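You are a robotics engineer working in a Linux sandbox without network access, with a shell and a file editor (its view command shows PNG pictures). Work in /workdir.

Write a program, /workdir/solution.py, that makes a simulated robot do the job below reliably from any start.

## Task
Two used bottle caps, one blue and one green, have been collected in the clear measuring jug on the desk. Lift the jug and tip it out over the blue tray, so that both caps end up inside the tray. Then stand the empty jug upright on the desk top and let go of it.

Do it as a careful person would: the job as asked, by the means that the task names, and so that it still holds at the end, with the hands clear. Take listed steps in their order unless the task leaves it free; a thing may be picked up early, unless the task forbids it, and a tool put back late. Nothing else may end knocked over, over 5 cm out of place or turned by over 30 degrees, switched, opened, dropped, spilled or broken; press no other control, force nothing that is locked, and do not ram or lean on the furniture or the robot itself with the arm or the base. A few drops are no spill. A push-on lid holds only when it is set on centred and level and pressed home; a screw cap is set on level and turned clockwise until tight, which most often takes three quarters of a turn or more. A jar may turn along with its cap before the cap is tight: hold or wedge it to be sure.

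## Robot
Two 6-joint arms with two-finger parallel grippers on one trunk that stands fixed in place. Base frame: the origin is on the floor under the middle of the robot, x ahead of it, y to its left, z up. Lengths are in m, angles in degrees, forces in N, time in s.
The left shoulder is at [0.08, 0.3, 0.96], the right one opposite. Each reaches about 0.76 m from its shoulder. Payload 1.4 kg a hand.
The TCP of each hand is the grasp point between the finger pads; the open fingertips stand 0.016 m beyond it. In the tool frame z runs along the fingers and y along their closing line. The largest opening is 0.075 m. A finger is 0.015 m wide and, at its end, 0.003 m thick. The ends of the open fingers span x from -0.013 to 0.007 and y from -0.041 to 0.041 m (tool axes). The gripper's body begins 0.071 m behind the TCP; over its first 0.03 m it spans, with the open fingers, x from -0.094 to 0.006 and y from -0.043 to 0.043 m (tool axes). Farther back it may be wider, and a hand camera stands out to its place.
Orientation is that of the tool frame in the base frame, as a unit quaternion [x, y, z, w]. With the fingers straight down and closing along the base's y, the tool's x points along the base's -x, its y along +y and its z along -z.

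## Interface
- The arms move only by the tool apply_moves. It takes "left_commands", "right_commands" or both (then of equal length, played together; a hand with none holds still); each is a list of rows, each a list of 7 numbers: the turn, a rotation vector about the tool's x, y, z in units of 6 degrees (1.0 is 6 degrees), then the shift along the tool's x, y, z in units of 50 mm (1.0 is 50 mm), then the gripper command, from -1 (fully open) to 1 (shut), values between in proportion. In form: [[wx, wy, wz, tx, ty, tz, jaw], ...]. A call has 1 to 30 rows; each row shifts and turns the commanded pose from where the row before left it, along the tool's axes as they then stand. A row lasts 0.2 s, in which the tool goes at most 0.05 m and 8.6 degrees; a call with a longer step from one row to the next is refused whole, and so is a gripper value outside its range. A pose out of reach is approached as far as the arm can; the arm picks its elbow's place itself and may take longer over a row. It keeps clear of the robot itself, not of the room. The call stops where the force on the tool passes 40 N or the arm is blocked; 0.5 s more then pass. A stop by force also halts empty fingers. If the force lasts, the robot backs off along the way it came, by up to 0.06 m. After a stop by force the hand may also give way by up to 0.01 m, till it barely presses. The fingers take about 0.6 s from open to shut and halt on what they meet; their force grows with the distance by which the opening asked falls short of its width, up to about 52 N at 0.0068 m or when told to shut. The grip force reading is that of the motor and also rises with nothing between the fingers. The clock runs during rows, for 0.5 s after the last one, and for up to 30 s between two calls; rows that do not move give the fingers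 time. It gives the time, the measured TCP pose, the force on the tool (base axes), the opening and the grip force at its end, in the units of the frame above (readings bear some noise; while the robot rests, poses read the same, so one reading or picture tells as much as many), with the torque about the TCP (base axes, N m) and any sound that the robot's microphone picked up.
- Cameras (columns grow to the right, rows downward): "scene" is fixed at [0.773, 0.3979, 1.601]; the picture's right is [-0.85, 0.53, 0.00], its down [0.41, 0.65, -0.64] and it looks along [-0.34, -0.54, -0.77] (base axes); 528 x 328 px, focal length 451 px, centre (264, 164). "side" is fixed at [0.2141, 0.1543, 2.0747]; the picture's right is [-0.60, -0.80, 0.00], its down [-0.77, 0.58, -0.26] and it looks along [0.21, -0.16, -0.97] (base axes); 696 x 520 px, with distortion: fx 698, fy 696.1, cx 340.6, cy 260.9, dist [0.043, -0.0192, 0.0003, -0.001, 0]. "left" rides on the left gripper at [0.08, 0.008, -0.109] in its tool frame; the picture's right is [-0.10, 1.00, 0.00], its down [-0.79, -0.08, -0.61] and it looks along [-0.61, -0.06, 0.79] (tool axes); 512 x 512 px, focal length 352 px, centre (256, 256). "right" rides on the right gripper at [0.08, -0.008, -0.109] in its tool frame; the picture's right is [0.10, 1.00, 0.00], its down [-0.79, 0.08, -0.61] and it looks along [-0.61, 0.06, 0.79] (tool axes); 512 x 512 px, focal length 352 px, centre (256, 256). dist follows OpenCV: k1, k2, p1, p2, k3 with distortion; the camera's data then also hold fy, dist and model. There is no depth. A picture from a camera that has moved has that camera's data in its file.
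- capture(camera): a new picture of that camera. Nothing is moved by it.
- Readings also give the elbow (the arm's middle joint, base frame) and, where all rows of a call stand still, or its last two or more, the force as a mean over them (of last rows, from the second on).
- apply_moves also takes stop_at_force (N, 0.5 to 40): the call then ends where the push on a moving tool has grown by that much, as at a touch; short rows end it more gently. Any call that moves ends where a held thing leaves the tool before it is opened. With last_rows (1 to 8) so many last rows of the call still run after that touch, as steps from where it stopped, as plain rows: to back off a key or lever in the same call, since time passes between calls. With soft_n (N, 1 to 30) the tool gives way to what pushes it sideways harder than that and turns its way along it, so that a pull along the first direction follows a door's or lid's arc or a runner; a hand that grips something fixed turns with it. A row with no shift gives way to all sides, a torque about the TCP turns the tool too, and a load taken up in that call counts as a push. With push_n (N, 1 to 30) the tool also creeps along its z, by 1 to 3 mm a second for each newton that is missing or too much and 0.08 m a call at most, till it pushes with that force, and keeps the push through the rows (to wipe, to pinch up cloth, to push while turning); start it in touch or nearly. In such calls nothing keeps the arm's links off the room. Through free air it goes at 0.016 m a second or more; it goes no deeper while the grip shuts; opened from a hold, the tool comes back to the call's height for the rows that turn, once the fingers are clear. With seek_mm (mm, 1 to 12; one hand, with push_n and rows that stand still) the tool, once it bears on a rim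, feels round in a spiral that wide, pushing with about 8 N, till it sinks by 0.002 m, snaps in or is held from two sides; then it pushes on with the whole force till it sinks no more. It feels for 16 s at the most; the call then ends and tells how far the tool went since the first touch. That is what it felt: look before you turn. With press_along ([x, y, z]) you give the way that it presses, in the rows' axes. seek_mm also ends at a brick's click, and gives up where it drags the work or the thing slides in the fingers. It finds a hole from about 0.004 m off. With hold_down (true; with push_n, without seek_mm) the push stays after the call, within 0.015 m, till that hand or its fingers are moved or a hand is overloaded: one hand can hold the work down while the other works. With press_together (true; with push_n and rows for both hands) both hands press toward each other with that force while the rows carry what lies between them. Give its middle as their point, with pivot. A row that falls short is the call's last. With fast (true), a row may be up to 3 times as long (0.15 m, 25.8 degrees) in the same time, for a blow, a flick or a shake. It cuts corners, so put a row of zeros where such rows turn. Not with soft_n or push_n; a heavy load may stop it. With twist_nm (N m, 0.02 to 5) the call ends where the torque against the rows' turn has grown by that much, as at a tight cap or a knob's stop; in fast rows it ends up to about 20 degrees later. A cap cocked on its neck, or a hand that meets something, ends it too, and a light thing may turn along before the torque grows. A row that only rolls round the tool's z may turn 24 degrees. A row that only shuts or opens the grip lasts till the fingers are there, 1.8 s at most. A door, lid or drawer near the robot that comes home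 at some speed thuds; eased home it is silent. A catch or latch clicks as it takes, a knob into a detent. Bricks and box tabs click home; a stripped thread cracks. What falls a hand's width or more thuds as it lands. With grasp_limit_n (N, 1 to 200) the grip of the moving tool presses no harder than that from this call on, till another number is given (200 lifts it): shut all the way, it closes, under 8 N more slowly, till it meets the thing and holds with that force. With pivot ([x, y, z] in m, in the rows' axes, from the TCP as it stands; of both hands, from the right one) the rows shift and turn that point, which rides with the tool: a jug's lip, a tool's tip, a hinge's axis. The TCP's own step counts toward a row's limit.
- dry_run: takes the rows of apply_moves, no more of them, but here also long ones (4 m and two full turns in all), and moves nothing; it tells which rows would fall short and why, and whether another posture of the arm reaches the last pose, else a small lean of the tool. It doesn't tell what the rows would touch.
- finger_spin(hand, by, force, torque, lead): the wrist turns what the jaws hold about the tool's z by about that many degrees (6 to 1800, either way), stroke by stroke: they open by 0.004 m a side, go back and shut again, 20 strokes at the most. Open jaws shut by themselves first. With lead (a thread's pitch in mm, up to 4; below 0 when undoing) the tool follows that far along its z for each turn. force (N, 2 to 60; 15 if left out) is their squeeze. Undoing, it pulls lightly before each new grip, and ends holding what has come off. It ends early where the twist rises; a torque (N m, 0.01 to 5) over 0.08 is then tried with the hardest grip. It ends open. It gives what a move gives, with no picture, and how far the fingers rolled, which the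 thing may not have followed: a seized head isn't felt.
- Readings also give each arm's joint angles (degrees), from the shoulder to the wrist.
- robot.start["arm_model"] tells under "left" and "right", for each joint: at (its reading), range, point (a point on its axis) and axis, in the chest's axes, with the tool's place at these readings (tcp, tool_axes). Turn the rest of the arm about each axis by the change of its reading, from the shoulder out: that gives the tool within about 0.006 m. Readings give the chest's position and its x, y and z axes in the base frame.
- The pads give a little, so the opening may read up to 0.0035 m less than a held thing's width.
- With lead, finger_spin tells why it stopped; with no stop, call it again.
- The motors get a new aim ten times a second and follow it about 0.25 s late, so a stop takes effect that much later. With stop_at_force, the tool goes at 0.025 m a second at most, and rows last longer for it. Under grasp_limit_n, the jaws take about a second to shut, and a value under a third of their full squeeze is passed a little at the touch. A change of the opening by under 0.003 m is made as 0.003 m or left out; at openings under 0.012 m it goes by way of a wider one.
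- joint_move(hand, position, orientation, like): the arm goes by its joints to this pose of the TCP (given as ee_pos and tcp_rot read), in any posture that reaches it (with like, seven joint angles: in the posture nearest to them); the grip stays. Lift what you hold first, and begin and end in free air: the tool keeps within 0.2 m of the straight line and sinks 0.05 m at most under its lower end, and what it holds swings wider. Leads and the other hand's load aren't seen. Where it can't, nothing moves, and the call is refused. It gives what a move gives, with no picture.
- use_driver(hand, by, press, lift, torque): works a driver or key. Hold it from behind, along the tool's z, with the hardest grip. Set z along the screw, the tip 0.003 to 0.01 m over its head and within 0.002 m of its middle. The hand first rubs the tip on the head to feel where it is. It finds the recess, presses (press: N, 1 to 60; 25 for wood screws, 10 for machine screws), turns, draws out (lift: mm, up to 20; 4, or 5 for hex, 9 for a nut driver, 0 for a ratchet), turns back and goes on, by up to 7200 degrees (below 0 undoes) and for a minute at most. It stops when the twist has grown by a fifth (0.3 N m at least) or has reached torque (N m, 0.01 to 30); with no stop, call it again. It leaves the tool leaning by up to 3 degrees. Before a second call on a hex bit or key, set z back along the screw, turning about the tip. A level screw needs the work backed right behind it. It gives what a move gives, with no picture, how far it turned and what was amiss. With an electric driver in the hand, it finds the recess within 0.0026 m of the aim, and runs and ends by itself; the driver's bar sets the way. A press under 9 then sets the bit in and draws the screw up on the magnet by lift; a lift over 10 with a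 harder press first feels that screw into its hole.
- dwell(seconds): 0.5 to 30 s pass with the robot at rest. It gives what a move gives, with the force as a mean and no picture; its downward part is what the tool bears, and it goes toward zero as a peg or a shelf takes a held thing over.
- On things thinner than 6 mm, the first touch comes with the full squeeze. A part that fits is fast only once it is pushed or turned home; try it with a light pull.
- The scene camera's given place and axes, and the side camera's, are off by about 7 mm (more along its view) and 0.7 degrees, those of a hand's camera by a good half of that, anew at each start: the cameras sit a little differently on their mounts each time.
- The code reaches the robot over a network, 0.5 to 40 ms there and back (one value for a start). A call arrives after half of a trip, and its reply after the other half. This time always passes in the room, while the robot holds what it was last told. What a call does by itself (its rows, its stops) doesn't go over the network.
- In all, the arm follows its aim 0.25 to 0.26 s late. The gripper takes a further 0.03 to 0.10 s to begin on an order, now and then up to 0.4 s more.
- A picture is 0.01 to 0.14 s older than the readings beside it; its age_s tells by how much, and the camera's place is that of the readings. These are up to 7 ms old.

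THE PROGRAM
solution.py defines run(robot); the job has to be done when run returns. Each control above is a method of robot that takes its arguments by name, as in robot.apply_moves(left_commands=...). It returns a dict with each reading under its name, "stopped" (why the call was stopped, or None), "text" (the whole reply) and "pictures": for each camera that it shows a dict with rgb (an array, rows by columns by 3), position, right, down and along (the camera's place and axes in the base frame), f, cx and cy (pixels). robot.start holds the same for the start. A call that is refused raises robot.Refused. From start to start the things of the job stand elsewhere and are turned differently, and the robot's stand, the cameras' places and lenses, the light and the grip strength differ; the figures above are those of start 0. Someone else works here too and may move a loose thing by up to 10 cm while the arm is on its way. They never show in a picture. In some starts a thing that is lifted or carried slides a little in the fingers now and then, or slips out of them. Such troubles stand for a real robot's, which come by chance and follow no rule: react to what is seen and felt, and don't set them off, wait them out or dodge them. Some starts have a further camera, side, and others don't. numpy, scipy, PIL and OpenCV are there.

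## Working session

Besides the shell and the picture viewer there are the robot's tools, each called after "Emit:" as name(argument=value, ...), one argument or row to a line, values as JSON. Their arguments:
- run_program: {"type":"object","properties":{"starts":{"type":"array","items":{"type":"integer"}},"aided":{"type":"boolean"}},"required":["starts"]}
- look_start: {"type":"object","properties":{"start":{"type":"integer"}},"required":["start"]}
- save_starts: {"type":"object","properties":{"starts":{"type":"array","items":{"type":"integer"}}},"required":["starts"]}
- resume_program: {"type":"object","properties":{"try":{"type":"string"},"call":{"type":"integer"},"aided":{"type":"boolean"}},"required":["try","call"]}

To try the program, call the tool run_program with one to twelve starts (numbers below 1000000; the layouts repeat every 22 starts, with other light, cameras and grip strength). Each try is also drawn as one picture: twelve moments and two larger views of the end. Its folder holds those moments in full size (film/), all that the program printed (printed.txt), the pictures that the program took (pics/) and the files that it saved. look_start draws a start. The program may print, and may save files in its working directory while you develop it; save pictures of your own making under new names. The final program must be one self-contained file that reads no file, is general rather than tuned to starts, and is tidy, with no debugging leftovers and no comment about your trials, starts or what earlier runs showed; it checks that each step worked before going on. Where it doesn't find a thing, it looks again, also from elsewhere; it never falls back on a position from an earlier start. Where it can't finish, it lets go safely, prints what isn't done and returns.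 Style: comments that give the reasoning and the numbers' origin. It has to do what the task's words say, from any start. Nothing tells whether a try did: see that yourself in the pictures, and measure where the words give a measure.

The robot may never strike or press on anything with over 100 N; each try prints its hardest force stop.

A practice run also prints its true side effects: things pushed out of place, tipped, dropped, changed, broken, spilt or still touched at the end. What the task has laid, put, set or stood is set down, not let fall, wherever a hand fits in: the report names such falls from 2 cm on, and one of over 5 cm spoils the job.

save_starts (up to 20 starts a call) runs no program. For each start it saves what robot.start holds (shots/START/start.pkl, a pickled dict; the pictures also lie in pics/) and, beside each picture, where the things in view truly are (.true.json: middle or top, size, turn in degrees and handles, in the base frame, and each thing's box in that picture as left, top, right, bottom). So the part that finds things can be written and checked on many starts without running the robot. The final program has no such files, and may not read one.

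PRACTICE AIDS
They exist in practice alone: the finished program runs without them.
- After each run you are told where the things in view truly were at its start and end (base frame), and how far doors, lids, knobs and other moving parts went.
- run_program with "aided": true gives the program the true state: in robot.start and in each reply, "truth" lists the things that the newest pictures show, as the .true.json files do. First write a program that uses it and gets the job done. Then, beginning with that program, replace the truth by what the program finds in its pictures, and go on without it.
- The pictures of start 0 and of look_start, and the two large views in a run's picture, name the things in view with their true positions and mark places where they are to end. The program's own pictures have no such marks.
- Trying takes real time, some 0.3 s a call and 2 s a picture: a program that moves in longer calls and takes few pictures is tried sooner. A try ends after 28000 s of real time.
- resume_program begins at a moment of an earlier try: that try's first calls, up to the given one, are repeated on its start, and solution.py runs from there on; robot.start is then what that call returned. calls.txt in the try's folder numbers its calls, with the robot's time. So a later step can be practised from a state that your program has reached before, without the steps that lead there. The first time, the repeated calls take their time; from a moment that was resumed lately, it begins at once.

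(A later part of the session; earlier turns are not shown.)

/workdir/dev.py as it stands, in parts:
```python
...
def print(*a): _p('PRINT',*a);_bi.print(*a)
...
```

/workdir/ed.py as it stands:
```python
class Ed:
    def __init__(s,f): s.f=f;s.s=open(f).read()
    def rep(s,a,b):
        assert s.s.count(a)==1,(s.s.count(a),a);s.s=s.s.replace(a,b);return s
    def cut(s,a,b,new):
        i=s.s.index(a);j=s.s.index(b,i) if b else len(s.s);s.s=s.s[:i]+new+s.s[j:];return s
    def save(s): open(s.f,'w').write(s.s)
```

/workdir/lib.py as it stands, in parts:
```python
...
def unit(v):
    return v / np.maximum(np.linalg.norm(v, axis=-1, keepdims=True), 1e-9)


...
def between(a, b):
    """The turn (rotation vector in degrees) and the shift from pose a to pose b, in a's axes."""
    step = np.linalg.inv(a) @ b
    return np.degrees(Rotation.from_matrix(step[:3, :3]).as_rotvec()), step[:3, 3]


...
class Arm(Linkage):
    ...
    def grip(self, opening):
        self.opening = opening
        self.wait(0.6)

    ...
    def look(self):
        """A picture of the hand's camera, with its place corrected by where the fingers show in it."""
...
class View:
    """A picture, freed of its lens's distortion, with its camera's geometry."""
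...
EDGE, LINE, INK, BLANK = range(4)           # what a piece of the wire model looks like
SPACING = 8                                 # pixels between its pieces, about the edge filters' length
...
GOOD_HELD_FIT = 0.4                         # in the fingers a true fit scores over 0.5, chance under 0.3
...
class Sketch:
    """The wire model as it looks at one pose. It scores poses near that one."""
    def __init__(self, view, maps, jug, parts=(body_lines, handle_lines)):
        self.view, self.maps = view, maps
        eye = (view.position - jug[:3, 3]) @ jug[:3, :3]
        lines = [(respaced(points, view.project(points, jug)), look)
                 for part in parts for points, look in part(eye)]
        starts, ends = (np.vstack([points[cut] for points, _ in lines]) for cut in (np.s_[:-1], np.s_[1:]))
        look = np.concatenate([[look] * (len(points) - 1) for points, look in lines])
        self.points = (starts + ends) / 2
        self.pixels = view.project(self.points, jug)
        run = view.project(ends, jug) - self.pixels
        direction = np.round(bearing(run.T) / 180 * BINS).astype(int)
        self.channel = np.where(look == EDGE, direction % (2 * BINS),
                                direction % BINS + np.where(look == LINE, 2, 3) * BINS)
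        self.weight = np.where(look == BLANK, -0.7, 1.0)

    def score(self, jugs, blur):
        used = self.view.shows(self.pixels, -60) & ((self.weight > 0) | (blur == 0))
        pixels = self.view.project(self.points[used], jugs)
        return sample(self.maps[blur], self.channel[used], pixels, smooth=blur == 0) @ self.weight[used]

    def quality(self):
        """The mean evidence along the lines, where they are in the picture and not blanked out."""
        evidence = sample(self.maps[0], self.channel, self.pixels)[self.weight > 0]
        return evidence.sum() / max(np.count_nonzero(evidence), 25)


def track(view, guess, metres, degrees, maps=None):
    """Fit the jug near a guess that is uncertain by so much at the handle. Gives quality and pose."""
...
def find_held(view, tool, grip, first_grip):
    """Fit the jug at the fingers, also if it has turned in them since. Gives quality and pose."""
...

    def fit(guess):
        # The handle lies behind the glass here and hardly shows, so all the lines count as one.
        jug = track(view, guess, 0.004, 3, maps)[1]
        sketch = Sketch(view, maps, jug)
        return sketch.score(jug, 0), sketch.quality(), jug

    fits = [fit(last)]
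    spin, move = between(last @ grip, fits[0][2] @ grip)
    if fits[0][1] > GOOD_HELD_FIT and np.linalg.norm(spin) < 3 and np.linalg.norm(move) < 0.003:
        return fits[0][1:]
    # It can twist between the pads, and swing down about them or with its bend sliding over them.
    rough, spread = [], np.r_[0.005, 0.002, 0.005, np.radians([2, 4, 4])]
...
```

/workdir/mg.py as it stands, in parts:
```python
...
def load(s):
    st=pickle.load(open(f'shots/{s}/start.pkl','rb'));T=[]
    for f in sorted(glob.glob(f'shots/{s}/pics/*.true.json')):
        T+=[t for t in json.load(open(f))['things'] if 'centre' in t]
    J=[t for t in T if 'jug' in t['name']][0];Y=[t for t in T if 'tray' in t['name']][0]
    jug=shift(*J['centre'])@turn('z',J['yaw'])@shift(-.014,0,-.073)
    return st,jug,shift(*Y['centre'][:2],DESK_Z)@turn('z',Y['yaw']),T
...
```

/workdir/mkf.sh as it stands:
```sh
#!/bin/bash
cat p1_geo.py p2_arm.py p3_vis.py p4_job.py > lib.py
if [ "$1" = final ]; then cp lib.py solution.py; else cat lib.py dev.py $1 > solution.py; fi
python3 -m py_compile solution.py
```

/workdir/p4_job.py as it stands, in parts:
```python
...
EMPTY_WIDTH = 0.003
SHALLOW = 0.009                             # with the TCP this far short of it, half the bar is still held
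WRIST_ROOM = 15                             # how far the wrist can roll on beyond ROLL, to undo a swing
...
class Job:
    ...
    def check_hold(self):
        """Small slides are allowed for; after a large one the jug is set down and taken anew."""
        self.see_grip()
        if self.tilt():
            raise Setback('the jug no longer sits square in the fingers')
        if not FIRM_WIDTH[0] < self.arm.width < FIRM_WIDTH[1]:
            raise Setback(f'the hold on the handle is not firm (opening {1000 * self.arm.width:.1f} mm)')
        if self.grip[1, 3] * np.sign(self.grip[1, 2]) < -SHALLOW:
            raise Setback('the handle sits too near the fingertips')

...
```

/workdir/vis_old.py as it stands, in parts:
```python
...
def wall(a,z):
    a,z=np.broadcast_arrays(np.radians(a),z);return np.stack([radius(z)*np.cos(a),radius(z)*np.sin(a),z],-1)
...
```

View /workdir/v/a.png

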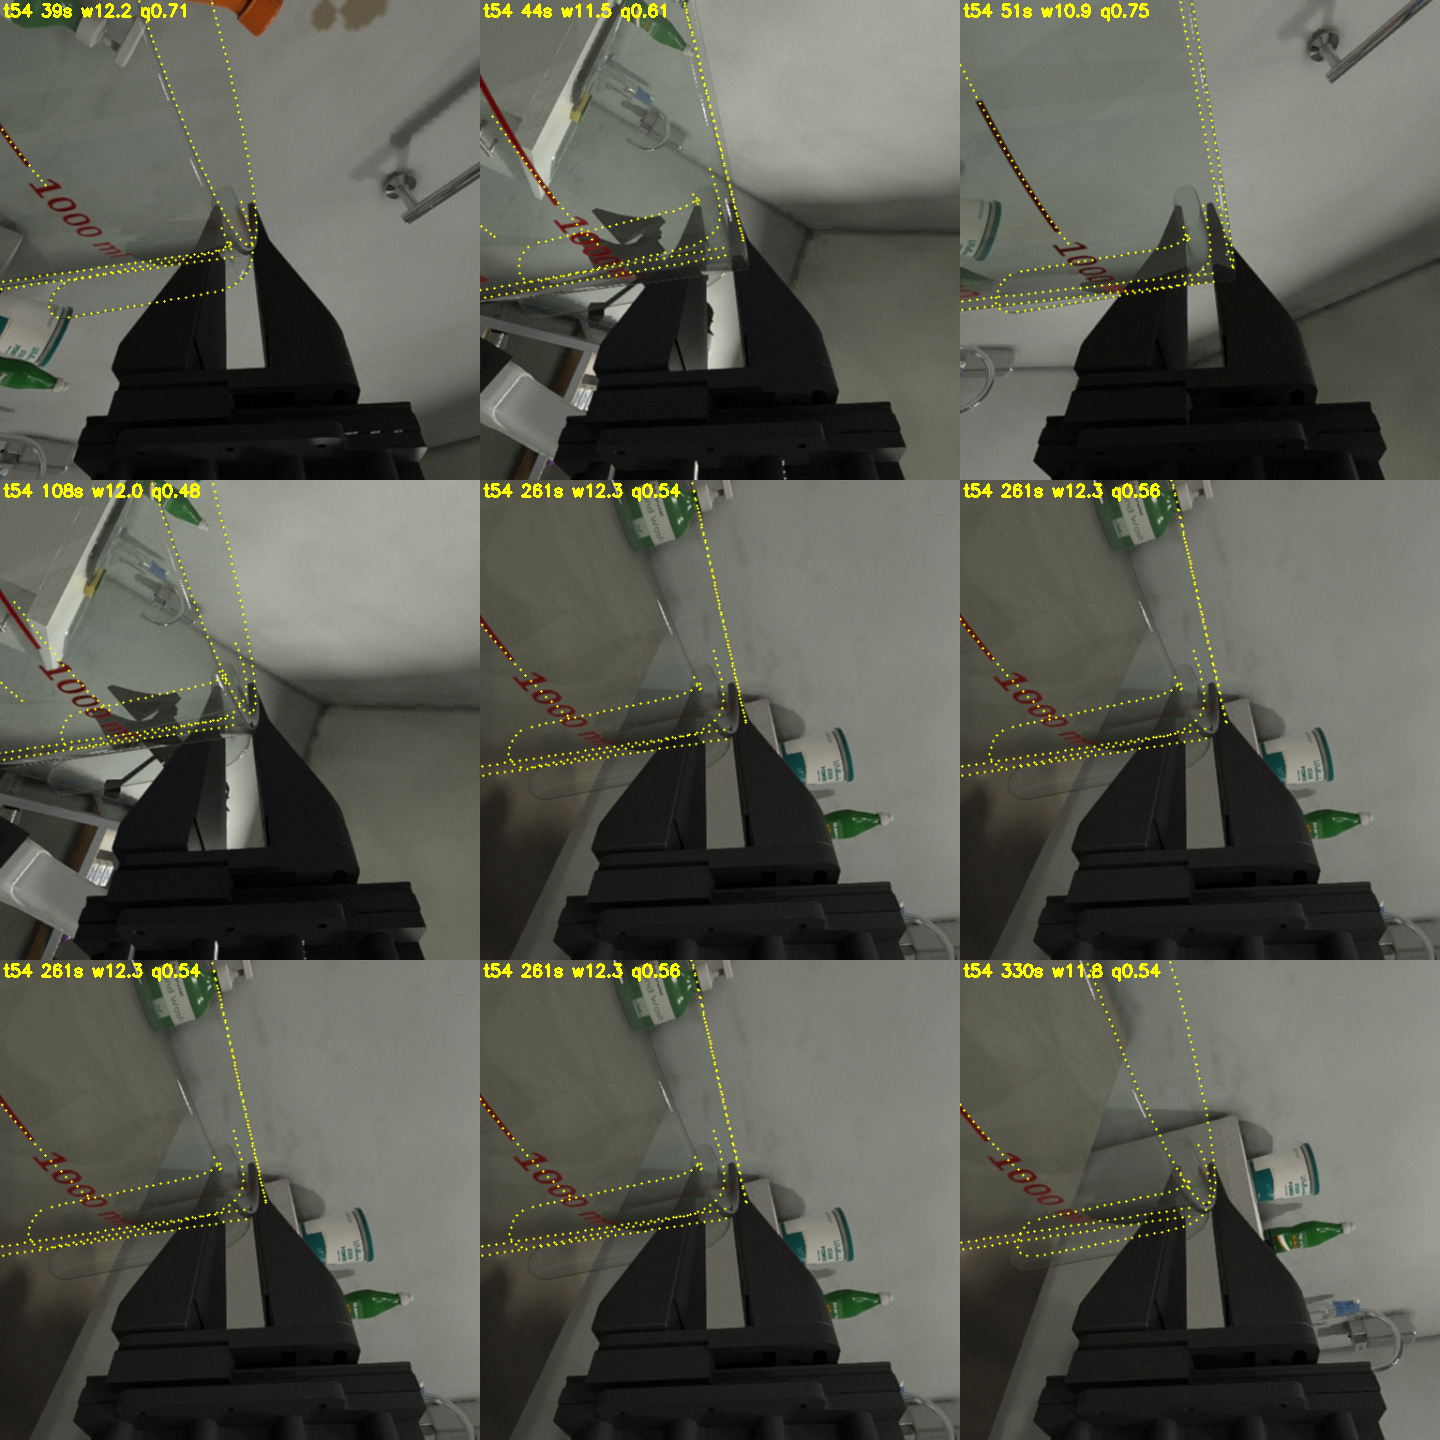

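```bash
cd /workdir && nproc && cat > hv.py <<'E'
# offline evaluation of find_held on logged pictures: python3 hv.py libname tag
import os;os.environ['OMP_NUM_THREADS']=os.environ['OPENBLAS_NUM_THREADS']='1'
import sys,glob,pickle,importlib,time,numpy as np,cv2
from multiprocessing import Pool
cv2.setNumThreads(1)
L=importlib.import_module(sys.argv[1])
def one(d):
    out=[];g=g0=None
    for e in pickle.load(open(d+'/log.pkl','rb')):
        if 'see_grip' not in e['who']:
            if 'follow' in e['who']: g=None
            continue
        if 'fit' not in e: continue
        if g is None: g=g0=e['grip']
        v=L.View(e['pic']);v.position=e['pos'];t=time.process_time()
        q,T=L.find_held(v,e['pose'],g,g0);G=np.linalg.inv(T)@e['pose']
        out.append(dict(d=d[5:],t=e['t'],w=e['w'],q=q,G=G,old=np.linalg.inv(e['fit'])@e['pose'],T=T,cpu=time.process_time()-t))
        if q>L.GOOD_HELD_FIT: g=G
    return out
if __name__=='__main__':
    ds=sorted(sum((glob.glob('runs/'+p+'*') for p in sys.argv[3:]),[]))
    with Pool(os.cpu_count()) as p: R=sum(p.map(one,ds,1),[])
    pickle.dump(R,open(f'v/hv_{sys.argv[2]}.pkl','wb'));print(len(R),'cpu',np.mean([r['cpu'] for r in R]))
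E
cat > hv2.py <<'E'
import sys,pickle,numpy as np
def f(G): return f"{G[0,3]*1e3:.0f},{G[1,3]*1e3:.0f},{G[2,3]*1e3:.0f} y{np.degrees(np.arctan2(G[1,2],G[0,2])):.0f} p{-np.degrees(np.arcsin(G[2,2])):.0f} r{np.degrees(np.arctan2(G[2,1],-G[2,0])):.0f}"
if __name__=='__main__':
  R=pickle.load(open(f'v/hv_{sys.argv[1]}.pkl','rb'))
  for key in('old','G'):
    J=[(np.linalg.norm((b[key]-a[key])[:3,3])*1e3) for a,b in zip(R,R[1:]) if a['d']==b['d'] and abs(a['w']-b['w'])<.00015 and b['t']-a['t']<20]
    print(key,'steady pairs',len(J),'jump>3,5,8mm',[int((np.array(J)>k).sum()) for k in(3,5,8)],'median %.2f'%np.median(J),'depth<-9:',sum(r[key][1,3]<-.009 for r in R))
  print('q low',np.sort([r['q'] for r in R])[:8].round(2))
  for r in R:
    if len(sys.argv)>2 and (np.linalg.norm((r['G']-r['old'])[:3,3])>.005 or r['G'][1,3]<-.009): print(r['d'].replace('start',''),f"{r['t']:.0f}s w{r['w']*1e3:.1f} q{r['q']:.2f}",f(r['old']),'->',f(r['G']))
E
cp lib.py libA.py; python3 - <<'E'
from ed import Ed
e=Ed('libA.py')
e.rep('''        self.weight = np.where(look == BLANK, -0.7, 1.0)
''','''        # Pieces that lie on each other share their evidence, or the handle would snap onto the wall.
        along = unit(run)
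        apart = self.pixels[:, None] - self.pixels
        beside = np.abs(apart[..., 0] * along[:, 1] - apart[..., 1] * along[:, 0])
        ahead = np.abs((apart * along).sum(-1))
        overlap = (np.clip(1.5 - beside / 3, 0, 1) * np.clip(1 - ahead / SPACING, 0, 1)
                   * (np.abs(along @ along.T) > 0.95) * (look[:, None] < INK) * (look < INK))
        self.weight = np.where(look == BLANK, -0.7, 1 / np.maximum(overlap.sum(0), 1))
''')
e.save()
E
time python3 hv.py libA A 030 031 032 033 034; python3 hv2.py A 1
```

```text
2
Still running in the background as job /tmp/bash_jobs.1000/05f65f9b3964 (pid 8651).
```

```bash
cat /tmp/bash_jobs.1000/05f65f9b3964/stdout /tmp/bash_jobs.1000/05f65f9b3964/stderr
```

```text
2
341 cpu 3.949791557856307
old steady pairs 184 jump>3,5,8mm [14, 11, 6] median 1.04 depth<-9: 33
G steady pairs 184 jump>3,5,8mm [21, 16, 10] median 1.06 depth<-9: 43
q low [0.37 0.44 0.47 0.47 0.47 0.48 0.49 0.5 ]
030_47 48s w11.0 q0.71 79,-11,134 y71 p2 r106 -> 79,-11,134 y70 p2 r106
030_47 54s w10.6 q0.71 79,-14,134 y72 p2 r107 -> 79,-14,134 y72 p2 r107
030_53 24s w12.4 q0.59 73,-3,134 y82 p0 r100 -> 73,-11,134 y75 p-0 r100
030_53 31s w12.4 q0.60 74,-2,135 y82 p0 r100 -> 73,-12,134 y74 p0 r100
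030_53 35s w12.4 q0.54 75,-1,135 y83 p0 r99 -> 74,-10,135 y76 p0 r100
030_54 49s w11.0 q0.77 79,-12,134 y72 p2 r102 -> 79,-12,135 y72 p2 r102
030_54 54s w10.9 q0.76 78,-12,135 y71 p2 r102 -> 78,-12,135 y71 p2 r102
031_90 40s w12.7 q0.61 81,-9,133 y74 p2 r122 -> 81,-9,133 y74 p2 r122
031_91 23s w12.2 q0.56 74,-3,135 y82 p0 r100 -> 73,-12,134 y75 p0 r100
031_91 29s w12.2 q0.58 75,-2,134 y82 p0 r100 -> 74,-9,133 y76 p0 r100
032_134 48s w11.7 q0.70 74,-3,134 y81 p-2 r98 -> 74,-8,134 y77 p-2 r99
032_222 25s w12.2 q0.60 73,-4,135 y81 p-0 r100 -> 72,-13,134 y74 p-0 r101
032_222 32s w12.0 q0.77 86,-11,130 y74 p7 r135 -> 86,-11,130 y74 p7 r135
032_222 37s w12.0 q0.64 80,-16,135 y75 p10 r135 -> 80,-16,135 y75 p9 r135
032_222 42s w12.0 q0.73 85,-11,132 y74 p6 r135 -> 86,-11,131 y74 p6 r135
032_222 92s w13.7 q0.65 81,-12,134 y79 p9 r133 -> 81,-11,134 y79 p10 r133
032_222 144s w13.7 q0.66 83,-12,134 y82 p11 r140 -> 85,-8,131 y77 p7 r137
032_222 149s w11.8 q0.61 81,-17,135 y76 p9 r140 -> 85,-12,132 y75 p7 r139
032_222 208s w11.5 q0.64 71,-10,134 y75 p-2 r98 -> 71,-10,134 y75 p-2 r98
033_45 54s w11.5 q0.63 88,-13,131 y80 p5 r138 -> 89,-12,130 y80 p6 r138
033_49 39s w12.0 q0.73 83,-9,133 y76 p3 r120 -> 83,-9,133 y76 p3 r120
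033_49 44s w12.0 q0.75 84,-9,132 y75 p3 r120 -> 84,-9,132 y75 p3 r120
033_49 47s w12.0 q0.67 84,-9,133 y75 p3 r120 -> 83,-10,133 y75 p3 r120
033_49 101s w12.2 q0.65 79,-1,134 y79 p3 r99 -> 75,-4,135 y79 p4 r100
033_50 42s w14.0 q0.54 85,-7,132 y76 p8 r131 -> 78,-21,134 y67 p9 r130
033_50 113s w9.4 q0.75 71,-11,135 y70 p-2 r89 -> 71,-11,135 y70 p-2 r89
033_50 120s w9.4 q0.76 70,-11,135 y71 p-1 r89 -> 70,-13,135 y69 p-1 r89
033_54 60s w11.2 q0.72 79,-10,134 y69 p1 r103 -> 78,-11,134 y69 p0 r102
034_46 44s w11.9 q0.48 72,-8,133 y76 p2 r99 -> 63,-11,135 y80 p3 r99
034_48 42s w12.4 q0.49 65,-13,135 y81 p5 r102 -> 63,-12,136 y84 p6 r102
034_48 50s w12.4 q0.56 72,-3,133 y82 p4 r100 -> 70,-15,133 y72 p4 r100
034_48 55s w12.4 q0.50 72,-4,134 y82 p4 r99 -> 65,-25,134 y65 p5 r100
034_48 107s w11.6 q0.47 73,-26,133 y61 p-1 r99 -> 66,-29,133 y62 p-1 r99
034_48 115s w11.6 q0.47 69,-24,132 y66 p-2 r100 -> 66,-27,132 y63 p-2 r99
034_48 121s w11.6 q0.44 68,-27,132 y63 p-2 r100 -> 68,-27,132 y63 p-2 r100
034_48 124s w11.6 q0.47 66,-28,134 y63 p-2 r100 -> 66,-28,133 y63 p-2 r100
034_48 169s w11.2 q0.37 72,-5,134 y77 p-3 r96 -> 68,-23,132 y66 p-1 r100
034_54 44s w11.5 q0.65 75,-21,135 y65 p-5 r98 -> 72,-3,135 y78 p-3 r97
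034_54 94s w12.2 q0.59 72,-5,134 y82 p-1 r99 -> 71,-14,133 y74 p-0 r100
034_54 101s w12.2 q0.57 72,-4,134 y82 p-1 r99 -> 71,-16,134 y73 p-1 r99
034_54 104s w12.0 q0.60 72,-5,134 y81 p-1 r99 -> 71,-14,133 y74 p-1 r100
034_54 108s w12.0 q0.52 69,-27,134 y65 p-1 r99 -> 73,-21,134 y69 p-1 r99
034_54 160s w12.5 q0.53 84,-10,133 y69 p-4 r97 -> 71,-12,133 y74 p0 r101
034_54 160s w12.5 q0.55 84,-10,133 y69 p-4 r97 -> 72,-8,135 y76 p-1 r99
034_54 209s w14.4 q0.50 75,-11,136 y83 p7 r126 -> 75,-11,136 y83 p7 r126
034_54 220s w14.4 q0.55 81,-7,132 y79 p5 r125 -> 78,-11,133 y79 p6 r125
034_54 261s w12.3 q0.59 82,-14,133 y68 p-4 r97 -> 73,-4,134 y81 p-1 r99
034_54 261s w12.3 q0.62 82,-14,133 y68 p-4 r97 -> 72,-4,134 y81 p-1 r99
034_54 330s w11.8 q0.53 73,-13,133 y74 p-0 r100 -> 73,-13,133 y74 p-0 r100
034_54 330s w11.8 q0.52 73,-13,133 y74 p-0 r100 -> 73,-13,133 y74 p-0 r100

real	11m35.538s
user	21m21.272s
sys	1m6.948s
```

```bash
cd /workdir && cp lib.py libB.py; python3 - <<'E'
from ed import Ed
e=Ed('libB.py')
e.rep('''    def fit(guess):
        # The handle lies behind the glass here and hardly shows, so all the lines count as one.
        jug = track(view, guess, 0.004, 3, maps)[1]
        sketch = Sketch(view, maps, jug)
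        return sketch.score(jug, 0), sketch.quality(), jug

    fits = [fit(last)]
    spin, move = between(last @ grip, fits[0][2] @ grip)
    if fits[0][1] > GOOD_HELD_FIT and np.linalg.norm(spin) < 3 and np.linalg.norm(move) < 0.003:
        return fits[0][1:]
''','''    def fit(guess, metres=0.004, degrees=3):
        # The handle lies behind the glass here and hardly shows, so all the lines count as one.
        # A turn about the jug's own axis is then hard to see; the pads allow some 3 mm of it.
        jug = track(view, guess, metres, degrees, maps)[1]
        sketch, slide = Sketch(view, maps, jug), (np.linalg.inv(jug) @ tool - grip)[1, 3]
        return sketch.score(jug, 0) - 0.5 * (slide / 0.003) ** 2, sketch.quality(), jug

    fits = [fit(last)]
    spin, move = between(last @ grip, fits[0][2] @ grip)
    if fits[0][1] > GOOD_HELD_FIT and np.linalg.norm(spin) < 3 and np.linalg.norm(move) < 0.003:
        return fits[0][1:]
    fits.append(fit(last, 0.0015, 3))
''')
e.save()
E
time python3 hv.py libB B 034_start46 034_start48 034_start54 030_start47 030_start54 032_start222 032_start134 033_start49 033_start50 033_start45 033_start54; python3 hv2.py B 1
```

```text
118 cpu 2.9547628321525434
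old steady pairs 52 jump>3,5,8mm [12, 11, 6] median 1.10 depth<-9: 32
G steady pairs 52 jump>3,5,8mm [11, 9, 3] median 1.04 depth<-9: 20
q low [0.48 0.48 0.48 0.5  0.52 0.53 0.54 0.54]
030_47 54s w10.6 q0.71 79,-14,134 y72 p2 r107 -> 79,-14,134 y72 p2 r107
030_54 49s w11.0 q0.81 79,-12,134 y72 p2 r102 -> 79,-12,134 y72 p2 r102
030_54 54s w10.9 q0.76 78,-12,135 y71 p2 r102 -> 78,-12,135 y71 p2 r102
032_222 32s w12.0 q0.78 86,-11,130 y74 p7 r135 -> 86,-11,130 y74 p7 r135
032_222 37s w12.0 q0.64 80,-16,135 y75 p10 r135 -> 80,-16,135 y75 p10 r135
032_222 42s w12.0 q0.72 85,-11,132 y74 p6 r135 -> 85,-11,132 y74 p6 r135
032_222 92s w13.7 q0.65 81,-12,134 y79 p9 r133 -> 85,-9,132 y78 p7 r134
032_222 144s w13.7 q0.66 83,-12,134 y82 p11 r140 -> 85,-8,131 y77 p7 r137
032_222 149s w11.8 q0.54 81,-17,135 y76 p9 r140 -> 86,-11,132 y76 p8 r138
032_222 208s w11.5 q0.64 71,-10,134 y75 p-2 r98 -> 71,-10,134 y75 p-2 r98
033_45 54s w11.5 q0.63 88,-13,131 y80 p5 r138 -> 88,-13,131 y80 p5 r138
033_49 39s w12.0 q0.73 83,-9,133 y76 p3 r120 -> 83,-9,133 y76 p3 r120
033_49 44s w12.0 q0.75 84,-9,132 y75 p3 r120 -> 84,-9,132 y75 p3 r120
033_49 47s w12.0 q0.67 84,-9,133 y75 p3 r120 -> 84,-9,133 y75 p3 r120
033_50 113s w9.4 q0.75 71,-11,135 y70 p-2 r89 -> 71,-11,135 y70 p-2 r89
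033_50 120s w9.4 q0.77 70,-11,135 y71 p-1 r89 -> 70,-11,135 y71 p-1 r89
033_54 60s w11.2 q0.72 79,-10,134 y69 p1 r103 -> 79,-10,134 y69 p1 r103
034_48 42s w12.4 q0.48 65,-13,135 y81 p5 r102 -> 70,-8,134 y81 p5 r101
034_48 107s w11.6 q0.54 73,-26,133 y61 p-1 r99 -> 72,-9,132 y81 p-1 r101
034_48 115s w11.6 q0.67 69,-24,132 y66 p-2 r100 -> 75,-7,133 y78 p-3 r99
034_48 121s w11.6 q0.57 68,-27,132 y63 p-2 r100 -> 74,-7,133 y78 p-3 r99
034_48 124s w11.6 q0.58 66,-28,134 y63 p-2 r100 -> 75,-6,134 y78 p-3 r99
034_54 44s w11.5 q0.62 75,-21,135 y65 p-5 r98 -> 76,-4,135 y78 p-5 r98
034_54 108s w12.0 q0.48 69,-27,134 y65 p-1 r99 -> 75,-11,134 y77 p-1 r99
034_54 160s w12.5 q0.59 84,-10,133 y69 p-4 r97 -> 72,-3,134 y81 p-0 r100
034_54 160s w12.5 q0.55 84,-10,133 y69 p-4 r97 -> 84,-10,133 y69 p-4 r97
034_54 209s w14.4 q0.50 75,-11,136 y83 p7 r126 -> 76,-10,136 y83 p7 r126
034_54 261s w12.3 q0.61 82,-14,133 y68 p-4 r97 -> 73,-4,134 y81 p-1 r99
034_54 261s w12.3 q0.61 82,-14,133 y68 p-4 r97 -> 72,-4,134 y81 p-1 r99
034_54 330s w11.8 q0.54 73,-13,133 y74 p-0 r100 -> 73,-13,133 y74 p-0 r100
034_54 330s w11.8 q0.52 73,-13,133 y74 p-0 r100 -> 73,-13,133 y74 p-0 r100
real	3m17.041s
user	5m29.051s
sys	0m20.607s
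```

```bash
cd /workdir && python3 - <<'E'
from ed import Ed
e=Ed('p3_vis.py')
e.rep('''    def fit(guess):
        # The handle lies behind the glass here and hardly shows, so all the lines count as one.
        jug = track(view, guess, 0.004, 3, maps)[1]
        sketch = Sketch(view, maps, jug)
        return sketch.score(jug, 0), sketch.quality(), jug
''','''    def fit(guess, metres=0.004):
        # The handle lies behind the glass here and hardly shows, so all the lines count as one. A
        # turn of the round body about its own axis is then hard to see, but it would draw the handle
        # along the fingers, and a slide does that by only some 3 mm.
        jug = track(view, guess, metres, 3, maps)[1]
        sketch, drawn = Sketch(view, maps, jug), (np.linalg.inv(jug) @ tool - grip)[1, 3]
        return sketch.score(jug, 0) - 0.5 * (drawn / 0.003) ** 2, sketch.quality(), jug
''')
e.rep('''        return fits[0][1:]
''','''        return fits[0][1:]
    fits.append(fit(last, 0.0015))
''')
e.save()
e=Ed('p4_job.py')
e.rep('''SHALLOW = 0.009 ''','''DEEP_WIDTH = 0.0115                         # a slide toward the fingertips leaves them nearer than this
SHALLOW = 0.009 ''')
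e.rep('''        if self.grip[1, 3] * np.sign(self.grip[1, 2]) < -SHALLOW:
''','''        if self.grip[1, 3] * np.sign(self.grip[1, 2]) < -SHALLOW and self.arm.width < DEEP_WIDTH:
''')
e.save()
E
rm libA.py libB.py; ./mkf.sh
```

```text
(no output)
```

Emit:
run_program(
  starts=[101,102,103,104,105,106,107,108,109,110,111,310],
)

```text
start 101: the program ran to its end; ended at 85 s after 48 calls; force stops 0; side effects: none; picture: runs/035_start101/film.png
truly, at the start (base frame, m): measuring jug middle [0.671, -0.014, 0.833], turned -90.0 degrees; plastic tray middle [0.453, 0.001, 0.782], turned -84.0 degrees; used bottle cap middle [0.69, -0.02, 0.77], turned -90.0 degrees; used bottle cap middle [0.65, 0.02, 0.771], turned -90.0 degrees; grey desk top [0.73, 0.45, 0.76], turned -90.0 degrees; plaster flake middle [0.609, 0.038, 0.761], turned -90.0 degrees; desk bin pedal middle [0.699, 0.52, 0.789], turned to -0.0 degrees (shut 0.0, open 10.0); pedal bin middle [0.765, 0.52, 0.916], turned -90.0 degrees; kitchen scale middle [0.64, -0.67, 0.919], turned -90.0 degrees
truly, at the end (base frame, m): measuring jug middle [0.706, -0.093, 0.832], turned -89.0 degrees; plastic tray middle [0.453, 0.001, 0.782], turned -84.0 degrees; used bottle cap middle [0.372, 0.082, 0.769], turned 85.0 degrees; used bottle cap middle [0.392, 0.0, 0.769], turned 132.0 degrees; grey desk top [0.73, 0.45, 0.76], turned -90.0 degrees; kitchen scale tare button middle [0.554, -0.725, 0.929], slid to -0.0 (shut 0.0, open 0.002); kitchen scale middle [0.64, -0.67, 0.919], turned -90.0 degrees
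truly, parts that move: desk bin pedal turns from 0 (shut) to 10 (open) degrees: -0 at the start, -0 to -0 on the way, -0 at the end; hand soap bottle pump slides from 0 (shut) to 13 (open) mm: -0 at the start, -0 to -0 on the way, -0 at the end; kitchen scale tare button slides from 0 (shut) to 2 (open) mm: -0 at the start, -0 to -0 on the way, -0 at the end
Done: both caps are in the tray and the empty jug stands on the desk.

start 102: the program ran to its end; ended at 77 s after 49 calls; force stops 0; side effects: none; picture: runs/035_start102/film.png
truly, at the start (base frame, m): measuring jug middle [0.671, -0.014, 0.833], turned -90.0 degrees; plastic tray middle [0.385, 0.052, 0.782], turned 172.0 degrees; used bottle cap middle [0.69, -0.02, 0.77], turned -90.0 degrees; used bottle cap middle [0.65, 0.02, 0.771], turned -90.0 degrees; grey desk top [0.73, 0.45, 0.76], turned -90.0 degrees; plaster flake middle [0.609, 0.038, 0.761], turned -90.0 degrees; desk bin pedal middle [0.699, 0.52, 0.789], turned to -0.0 degrees (shut 0.0, open 10.0); pedal bin middle [0.765, 0.52, 0.916], turned -90.0 degrees; kitchen scale middle [0.64, -0.67, 0.919], turned -90.0 degrees
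truly, at the end (base frame, m): measuring jug middle [0.697, -0.092, 0.832], turned -90.0 degrees; plastic tray middle [0.385, 0.052, 0.782], turned 172.0 degrees; used bottle cap middle [0.355, 0.136, 0.769], turned -160.0 degrees; used bottle cap middle [0.301, 0.014, 0.769], turned -10.0 degrees; grey desk top [0.73, 0.45, 0.76], turned -90.0 degrees; kitchen scale tare button middle [0.554, -0.725, 0.929], slid to -0.0 (shut 0.0, open 0.002); kitchen scale middle [0.64, -0.67, 0.919], turned -90.0 degrees
truly, parts that move: desk bin pedal turns from 0 (shut) to 10 (open) degrees: -0 at the start, -0 to -0 on the way, -0 at the end; hand soap bottle pump slides from 0 (shut) to 13 (open) mm: -0 at the start, -0 to -0 on the way, -0 at the end; kitchen scale tare button slides from 0 (shut) to 2 (open) mm: -0 at the start, -0 to -0 on the way, -0 at the end
Done: both caps are in the tray and the empty jug stands on the desk.

start 103: the program ran to its end; ended at 136 s after 84 calls; force stops 0; side effects: none; picture: runs/035_start103/film.png
truly, at the start (base frame, m): measuring jug middle [0.721, -0.064, 0.833], turned -90.0 degrees; plastic tray middle [0.504, -0.103, 0.782], turned 91.0 degrees; used bottle cap middle [0.74, -0.07, 0.77], turned -90.0 degrees; used bottle cap middle [0.7, -0.03, 0.771], turned -90.0 degrees; grey desk top [0.78, 0.4, 0.76], turned -90.0 degrees; desk bin pedal middle [0.749, 0.47, 0.789], turned to -0.0 degrees (shut 0.0, open 10.0); plaster flake middle [0.698, -0.062, 0.76], turned -13.0 degrees; plaster flake middle [0.659, -0.012, 0.761], turned -90.0 degrees
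truly, at the end (base frame, m): measuring jug middle [0.757, -0.185, 0.832], turned -86.0 degrees; plastic tray middle [0.504, -0.103, 0.782], turned 91.0 degrees; used bottle cap middle [0.556, -0.035, 0.769], turned 15.0 degrees; used bottle cap middle [0.467, -0.07, 0.769], turned 85.0 degrees; grey desk top [0.78, 0.4, 0.76], turned -90.0 degrees
truly, parts that move: desk bin pedal turns from 0 (shut) to 10 (open) degrees: -0 at the start, -0 to -0 on the way, -0 at the end; hand soap bottle pump slides from 0 (shut) to 13 (open) mm: -0 at the start, -0 to -0 on the way, -0 at the end
Setback: the jug no longer sits square in the fingers.
Done: both caps are in the tray and the empty jug stands on the desk.

start 104: the program ran to its end; ended at 393 s after 235 calls; force stops 0; side effects: none; picture: runs/035_start104/film.png
truly, at the start (base frame, m): measuring jug middle [0.721, -0.064, 0.833], turned -90.0 degrees; plastic tray middle [0.459, 0.081, 0.782], turned -33.0 degrees; used bottle cap middle [0.74, -0.07, 0.77], turned -90.0 degrees; used bottle cap middle [0.7, -0.03, 0.771], turned -90.0 degrees; grey desk top [0.78, 0.4, 0.76], turned -90.0 degrees; desk bin pedal middle [0.749, 0.47, 0.789], turned to -0.0 degrees (shut 0.0, open 10.0); plaster flake middle [0.659, -0.012, 0.761], turned -90.0 degrees
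truly, at the end (base frame, m): measuring jug middle [0.718, -0.275, 0.832], turned -76.0 degrees; plastic tray middle [0.459, 0.081, 0.782], turned -33.0 degrees; used bottle cap middle [0.364, 0.049, 0.769], turned -177.0 degrees; used bottle cap middle [0.384, 0.034, 0.778], turned -114.0 degrees; grey desk top [0.78, 0.4, 0.76], turned -90.0 degrees
truly, parts that move: desk bin pedal turns from 0 (shut) to 10 (open) degrees: -0 at the start, -0 to -0 on the way, -0 at the end; hand soap bottle pump slides from 0 (shut) to 13 (open) mm: -0 at the start, -0 to -0 on the way, -0 at the end
Setback: the jug no longer sits square in the fingers.
Setback: a move stopped in row 5 (right hand): the arm was blocked.
Setback: a move stopped in row 5 (right hand): the arm was blocked.
Setback: a move stopped in row 4 (right hand): the arm was blocked.
Setback: the jug no longer sits square in the fingers.
Done: both caps are in the tray and the empty jug stands on the desk.

start 105: the program ran to its end; ended at 85 s after 52 calls; force stops 0; side effects: none; picture: runs/035_start105/film.png
truly, at the start (base frame, m): measuring jug middle [0.721, -0.064, 0.833], turned -90.0 degrees; plastic tray middle [0.466, 0.048, 0.782], turned 96.0 degrees; used bottle cap middle [0.74, -0.07, 0.77], turned -90.0 degrees; used bottle cap middle [0.7, -0.03, 0.771], turned -90.0 degrees; grey desk top [0.78, 0.4, 0.76], turned -90.0 degrees; desk bin pedal middle [0.749, 0.47, 0.789], turned to -0.0 degrees (shut 0.0, open 10.0); plaster flake middle [0.698, -0.062, 0.76], turned -13.0 degrees; plaster flake middle [0.659, -0.012, 0.761], turned -90.0 degrees
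truly, at the end (base frame, m): measuring jug middle [0.754, -0.118, 0.832], turned -90.0 degrees; plastic tray middle [0.466, 0.048, 0.782], turned 96.0 degrees; used bottle cap middle [0.397, 0.124, 0.769], turned -8.0 degrees; used bottle cap middle [0.411, 0.029, 0.769], turned -32.0 degrees; grey desk top [0.78, 0.4, 0.76], turned -90.0 degrees
truly, parts that move: desk bin pedal turns from 0 (shut) to 10 (open) degrees: -0 at the start, -0 to -0 on the way, -0 at the end; hand soap bottle pump slides from 0 (shut) to 13 (open) mm: -0 at the start, -0 to -0 on the way, -0 at the end
Done: both caps are in the tray and the empty jug stands on the desk.

start 106: the program ran to its end; ended at 81 s after 51 calls; force stops 0; side effects: none; picture: runs/035_start106/film.png
truly, at the start (base frame, m): measuring jug middle [0.721, -0.014, 0.833], turned -90.0 degrees; plastic tray middle [0.46, -0.048, 0.782], turned -96.0 degrees; used bottle cap middle [0.74, -0.02, 0.77], turned -90.0 degrees; used bottle cap middle [0.7, 0.02, 0.771], turned -90.0 degrees; grey desk top [0.78, 0.45, 0.76], turned -90.0 degrees; plaster flake middle [0.659, 0.038, 0.761], turned -90.0 degrees; desk bin pedal middle [0.749, 0.52, 0.789], turned to -0.0 degrees (shut 0.0, open 10.0)
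truly, at the end (base frame, m): measuring jug middle [0.758, -0.085, 0.832], turned -89.0 degrees; plastic tray middle [0.46, -0.048, 0.782], turned -96.0 degrees; used bottle cap middle [0.551, 0.046, 0.778], turned -16.0 degrees; used bottle cap middle [0.402, 0.046, 0.769], turned 0.0 degrees; grey desk top [0.78, 0.45, 0.76], turned -90.0 degrees; kitchen scale tare button middle [0.604, -0.725, 0.929], slid to -0.0 (shut 0.0, open 0.002)
truly, parts that move: desk bin pedal turns from 0 (shut) to 10 (open) degrees: -0 at the start, -0 to -0 on the way, -0 at the end; hand soap bottle pump slides from 0 (shut) to 13 (open) mm: -0 at the start, -0 to -0 on the way, -0 at the end; kitchen scale tare button slides from 0 (shut) to 2 (open) mm: -0 at the start, -0 to -0 on the way, -0 at the end
Done: both caps are in the tray and the empty jug stands on the desk.

start 107: the program ran to its end; ended at 152 s after 89 calls; force stops 0; side effects: none; picture: runs/035_start107/film.png
truly, at the start (base frame, m): measuring jug middle [0.771, -0.014, 0.833], turned -90.0 degrees; plastic tray middle [0.515, -0.069, 0.782], turned 79.0 degrees; used bottle cap middle [0.79, -0.02, 0.77], turned -90.0 degrees; used bottle cap middle [0.75, 0.02, 0.771], turned -90.0 degrees; plaster flake middle [0.709, 0.038, 0.761], turned -90.0 degrees
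truly, at the end (base frame, m): measuring jug middle [0.801, -0.071, 0.832], turned -88.0 degrees; plastic tray middle [0.515, -0.069, 0.782], turned 79.0 degrees; used bottle cap middle [0.545, 0.026, 0.769], turned 15.0 degrees; used bottle cap middle [0.464, 0.019, 0.769], turned 156.0 degrees
truly, parts that move: hand soap bottle pump slides from 0 (shut) to 13 (open) mm: -0 at the start, -0 to -0 on the way, -0 at the end
Setback: the jug no longer sits square in the fingers.
Done: both caps are in the tray and the empty jug stands on the desk.

start 108: the program ran to its end; ended at 91 s after 52 calls; force stops 0; side effects: none; picture: runs/035_start108/film.png
truly, at the start (base frame, m): measuring jug middle [0.721, -0.014, 0.833], turned -90.0 degrees; plastic tray middle [0.508, 0.102, 0.782], turned -78.0 degrees; used bottle cap middle [0.74, -0.02, 0.77], turned -90.0 degrees; used bottle cap middle [0.7, 0.02, 0.771], turned -90.0 degrees; grey desk top [0.78, 0.45, 0.76], turned -90.0 degrees; plaster flake middle [0.659, 0.038, 0.761], turned -90.0 degrees; desk bin pedal middle [0.749, 0.52, 0.789], turned to -0.0 degrees (shut 0.0, open 10.0); plaster flake middle [0.698, -0.012, 0.76], turned -13.0 degrees
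truly, at the end (base frame, m): measuring jug middle [0.773, -0.099, 0.832], turned -89.0 degrees; plastic tray middle [0.508, 0.102, 0.782], turned -78.0 degrees; used bottle cap middle [0.569, 0.072, 0.769], turned 91.0 degrees; used bottle cap middle [0.455, 0.029, 0.769], turned 9.0 degrees; grey desk top [0.78, 0.45, 0.76], turned -90.0 degrees; kitchen scale tare button middle [0.604, -0.725, 0.929], slid to -0.0 (shut 0.0, open 0.002)
truly, parts that move: desk bin pedal turns from 0 (shut) to 10 (open) degrees: -0 at the start, -0 to -0 on the way, -0 at the end; hand soap bottle pump slides from 0 (shut) to 13 (open) mm: -0 at the start, -0 to -0 on the way, -0 at the end; kitchen scale tare button slides from 0 (shut) to 2 (open) mm: -0 at the start, -0 to -0 on the way, -0 at the end
Done: both caps are in the tray and the empty jug stands on the desk.

start 109: the program ran to its end; ended at 89 s after 52 calls; force stops 0; side effects: none; picture: runs/035_start109/film.png
truly, at the start (base frame, m): measuring jug middle [0.671, -0.014, 0.833], turned -90.0 degrees; plastic tray middle [0.406, -0.121, 0.782], turned 147.0 degrees; used bottle cap middle [0.69, -0.02, 0.77], turned -90.0 degrees; used bottle cap middle [0.65, 0.02, 0.771], turned -90.0 degrees; grey desk top [0.73, 0.45, 0.76], turned -90.0 degrees; plaster flake middle [0.609, 0.038, 0.761], turned -90.0 degrees; desk bin pedal middle [0.699, 0.52, 0.789], turned to -0.0 degrees (shut 0.0, open 10.0); plaster flake middle [0.648, -0.012, 0.76], turned -13.0 degrees; pedal bin middle [0.765, 0.52, 0.916], turned -90.0 degrees; kitchen scale middle [0.64, -0.67, 0.919], turned -90.0 degrees
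truly, at the end (base frame, m): measuring jug middle [0.693, -0.083, 0.832], turned -89.0 degrees; plastic tray middle [0.405, -0.109, 0.782], turned 148.0 degrees; used bottle cap middle [0.354, -0.155, 0.769], turned 118.0 degrees; used bottle cap middle [0.346, -0.121, 0.769], turned 64.0 degrees; grey desk top [0.73, 0.45, 0.76], turned -90.0 degrees; kitchen scale tare button middle [0.554, -0.725, 0.929], slid to -0.0 (shut 0.0, open 0.002); kitchen scale middle [0.64, -0.67, 0.919], turned -90.0 degrees
truly, parts that move: desk bin pedal turns from 0 (shut) to 10 (open) degrees: -0 at the start, -0 to -0 on the way, -0 at the end; hand soap bottle pump slides from 0 (shut) to 13 (open) mm: -0 at the start, -0 to -0 on the way, -0 at the end; green spray bottle trigger turns from 0 (shut) to 20 (open) degrees: -0 at the start, -0 to -0 on the way, -0 at the end; kitchen scale tare button slides from 0 (shut) to 2 (open) mm: -0 at the start, -0 to -0 on the way, -0 at the end
Done: both caps are in the tray and the empty jug stands on the desk.

start 110: the program ran to its end; ended at 78 s after 47 calls; force stops 0; side effects: none; picture: runs/035_start110/film.png
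truly, at the start (base frame, m): measuring jug middle [0.721, -0.014, 0.833], turned -90.0 degrees; plastic tray middle [0.452, -0.026, 0.782], turned -7.0 degrees; used bottle cap middle [0.74, -0.02, 0.77], turned -90.0 degrees; used bottle cap middle [0.7, 0.02, 0.771], turned -90.0 degrees; plaster flake middle [0.659, 0.038, 0.761], turned -90.0 degrees
truly, at the end (base frame, m): measuring jug middle [0.76, -0.082, 0.832], turned -89.0 degrees; plastic tray middle [0.452, -0.026, 0.782], turned -7.0 degrees; used bottle cap middle [0.493, 0.031, 0.769], turned 108.0 degrees; used bottle cap middle [0.355, 0.041, 0.779], turned -76.0 degrees; kitchen scale tare button middle [0.604, -0.725, 0.929], slid to -0.0 (shut 0.0, open 0.002)
truly, parts that move: hand soap bottle pump slides from 0 (shut) to 13 (open) mm: -0 at the start, -0 to -0 on the way, -0 at the end; kitchen scale tare button slides from 0 (shut) to 2 (open) mm: -0 at the start, -0 to -0 on the way, -0 at the end
Done: both caps are in the tray and the empty jug stands on the desk.

start 111: the program ran to its end; ended at 79 s after 49 calls; force stops 0; side effects: none; picture: runs/035_start111/film.png
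truly, at the start (base frame, m): measuring jug middle [0.721, -0.014, 0.833], turned -90.0 degrees; plastic tray middle [0.445, 0.015, 0.782], turned -173.0 degrees; used bottle cap middle [0.74, -0.02, 0.77], turned -90.0 degrees; used bottle cap middle [0.7, 0.02, 0.771], turned -90.0 degrees; plaster flake middle [0.659, 0.038, 0.761], turned -90.0 degrees
truly, at the end (base frame, m): measuring jug middle [0.756, -0.082, 0.832], turned -89.0 degrees; plastic tray middle [0.445, 0.015, 0.782], turned -173.0 degrees; used bottle cap middle [0.39, 0.075, 0.769], turned 176.0 degrees; used bottle cap middle [0.442, 0.079, 0.769], turned -120.0 degrees; kitchen scale tare button middle [0.604, -0.725, 0.929], slid to -0.0 (shut 0.0, open 0.002)
truly, parts that move: hand soap bottle pump slides from 0 (shut) to 13 (open) mm: -0 at the start, -0 to -0 on the way, -0 at the end; kitchen scale tare button slides from 0 (shut) to 2 (open) mm: -0 at the start, -0 to -0 on the way, -0 at the end
Done: both caps are in the tray and the empty jug stands on the desk.

start 310: the program ran to its end; ended at 95 s after 52 calls; force stops 0; side effects: none; picture: runs/035_start310/film.png
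truly, at the start (base frame, m): measuring jug middle [0.721, 0.036, 0.833], turned -90.0 degrees; plastic tray middle [0.482, -0.022, 0.782], turned 77.0 degrees; used bottle cap middle [0.74, 0.03, 0.77], turned -90.0 degrees; used bottle cap middle [0.7, 0.07, 0.771], turned -90.0 degrees; grey desk top [0.78, 0.5, 0.76], turned -90.0 degrees; plaster flake middle [0.659, 0.088, 0.761], turned -90.0 degrees; plaster flake middle [0.698, 0.038, 0.76], turned -13.0 degrees; kitchen scale middle [0.69, -0.62, 0.919], turned -90.0 degrees
truly, at the end (base frame, m): measuring jug middle [0.777, -0.102, 0.832], turned -85.0 degrees; plastic tray middle [0.482, -0.022, 0.782], turned 77.0 degrees; used bottle cap middle [0.518, 0.069, 0.769], turned -49.0 degrees; used bottle cap middle [0.468, -0.053, 0.769], turned 67.0 degrees; grey desk top [0.78, 0.5, 0.76], turned -90.0 degrees; kitchen scale tare button middle [0.604, -0.675, 0.929], slid to -0.0 (shut 0.0, open 0.002); kitchen scale middle [0.69, -0.62, 0.919], turned -90.0 degrees
truly, parts that move: hand soap bottle pump slides from 0 (shut) to 13 (open) mm: -0 at the start, -0 to -0 on the way, -0 at the end; kitchen scale tare button slides from 0 (shut) to 2 (open) mm: -0 at the start, -0 to -0 on the way, -0 at the end
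Done: both caps are in the tray and the empty jug stands on the desk.
```

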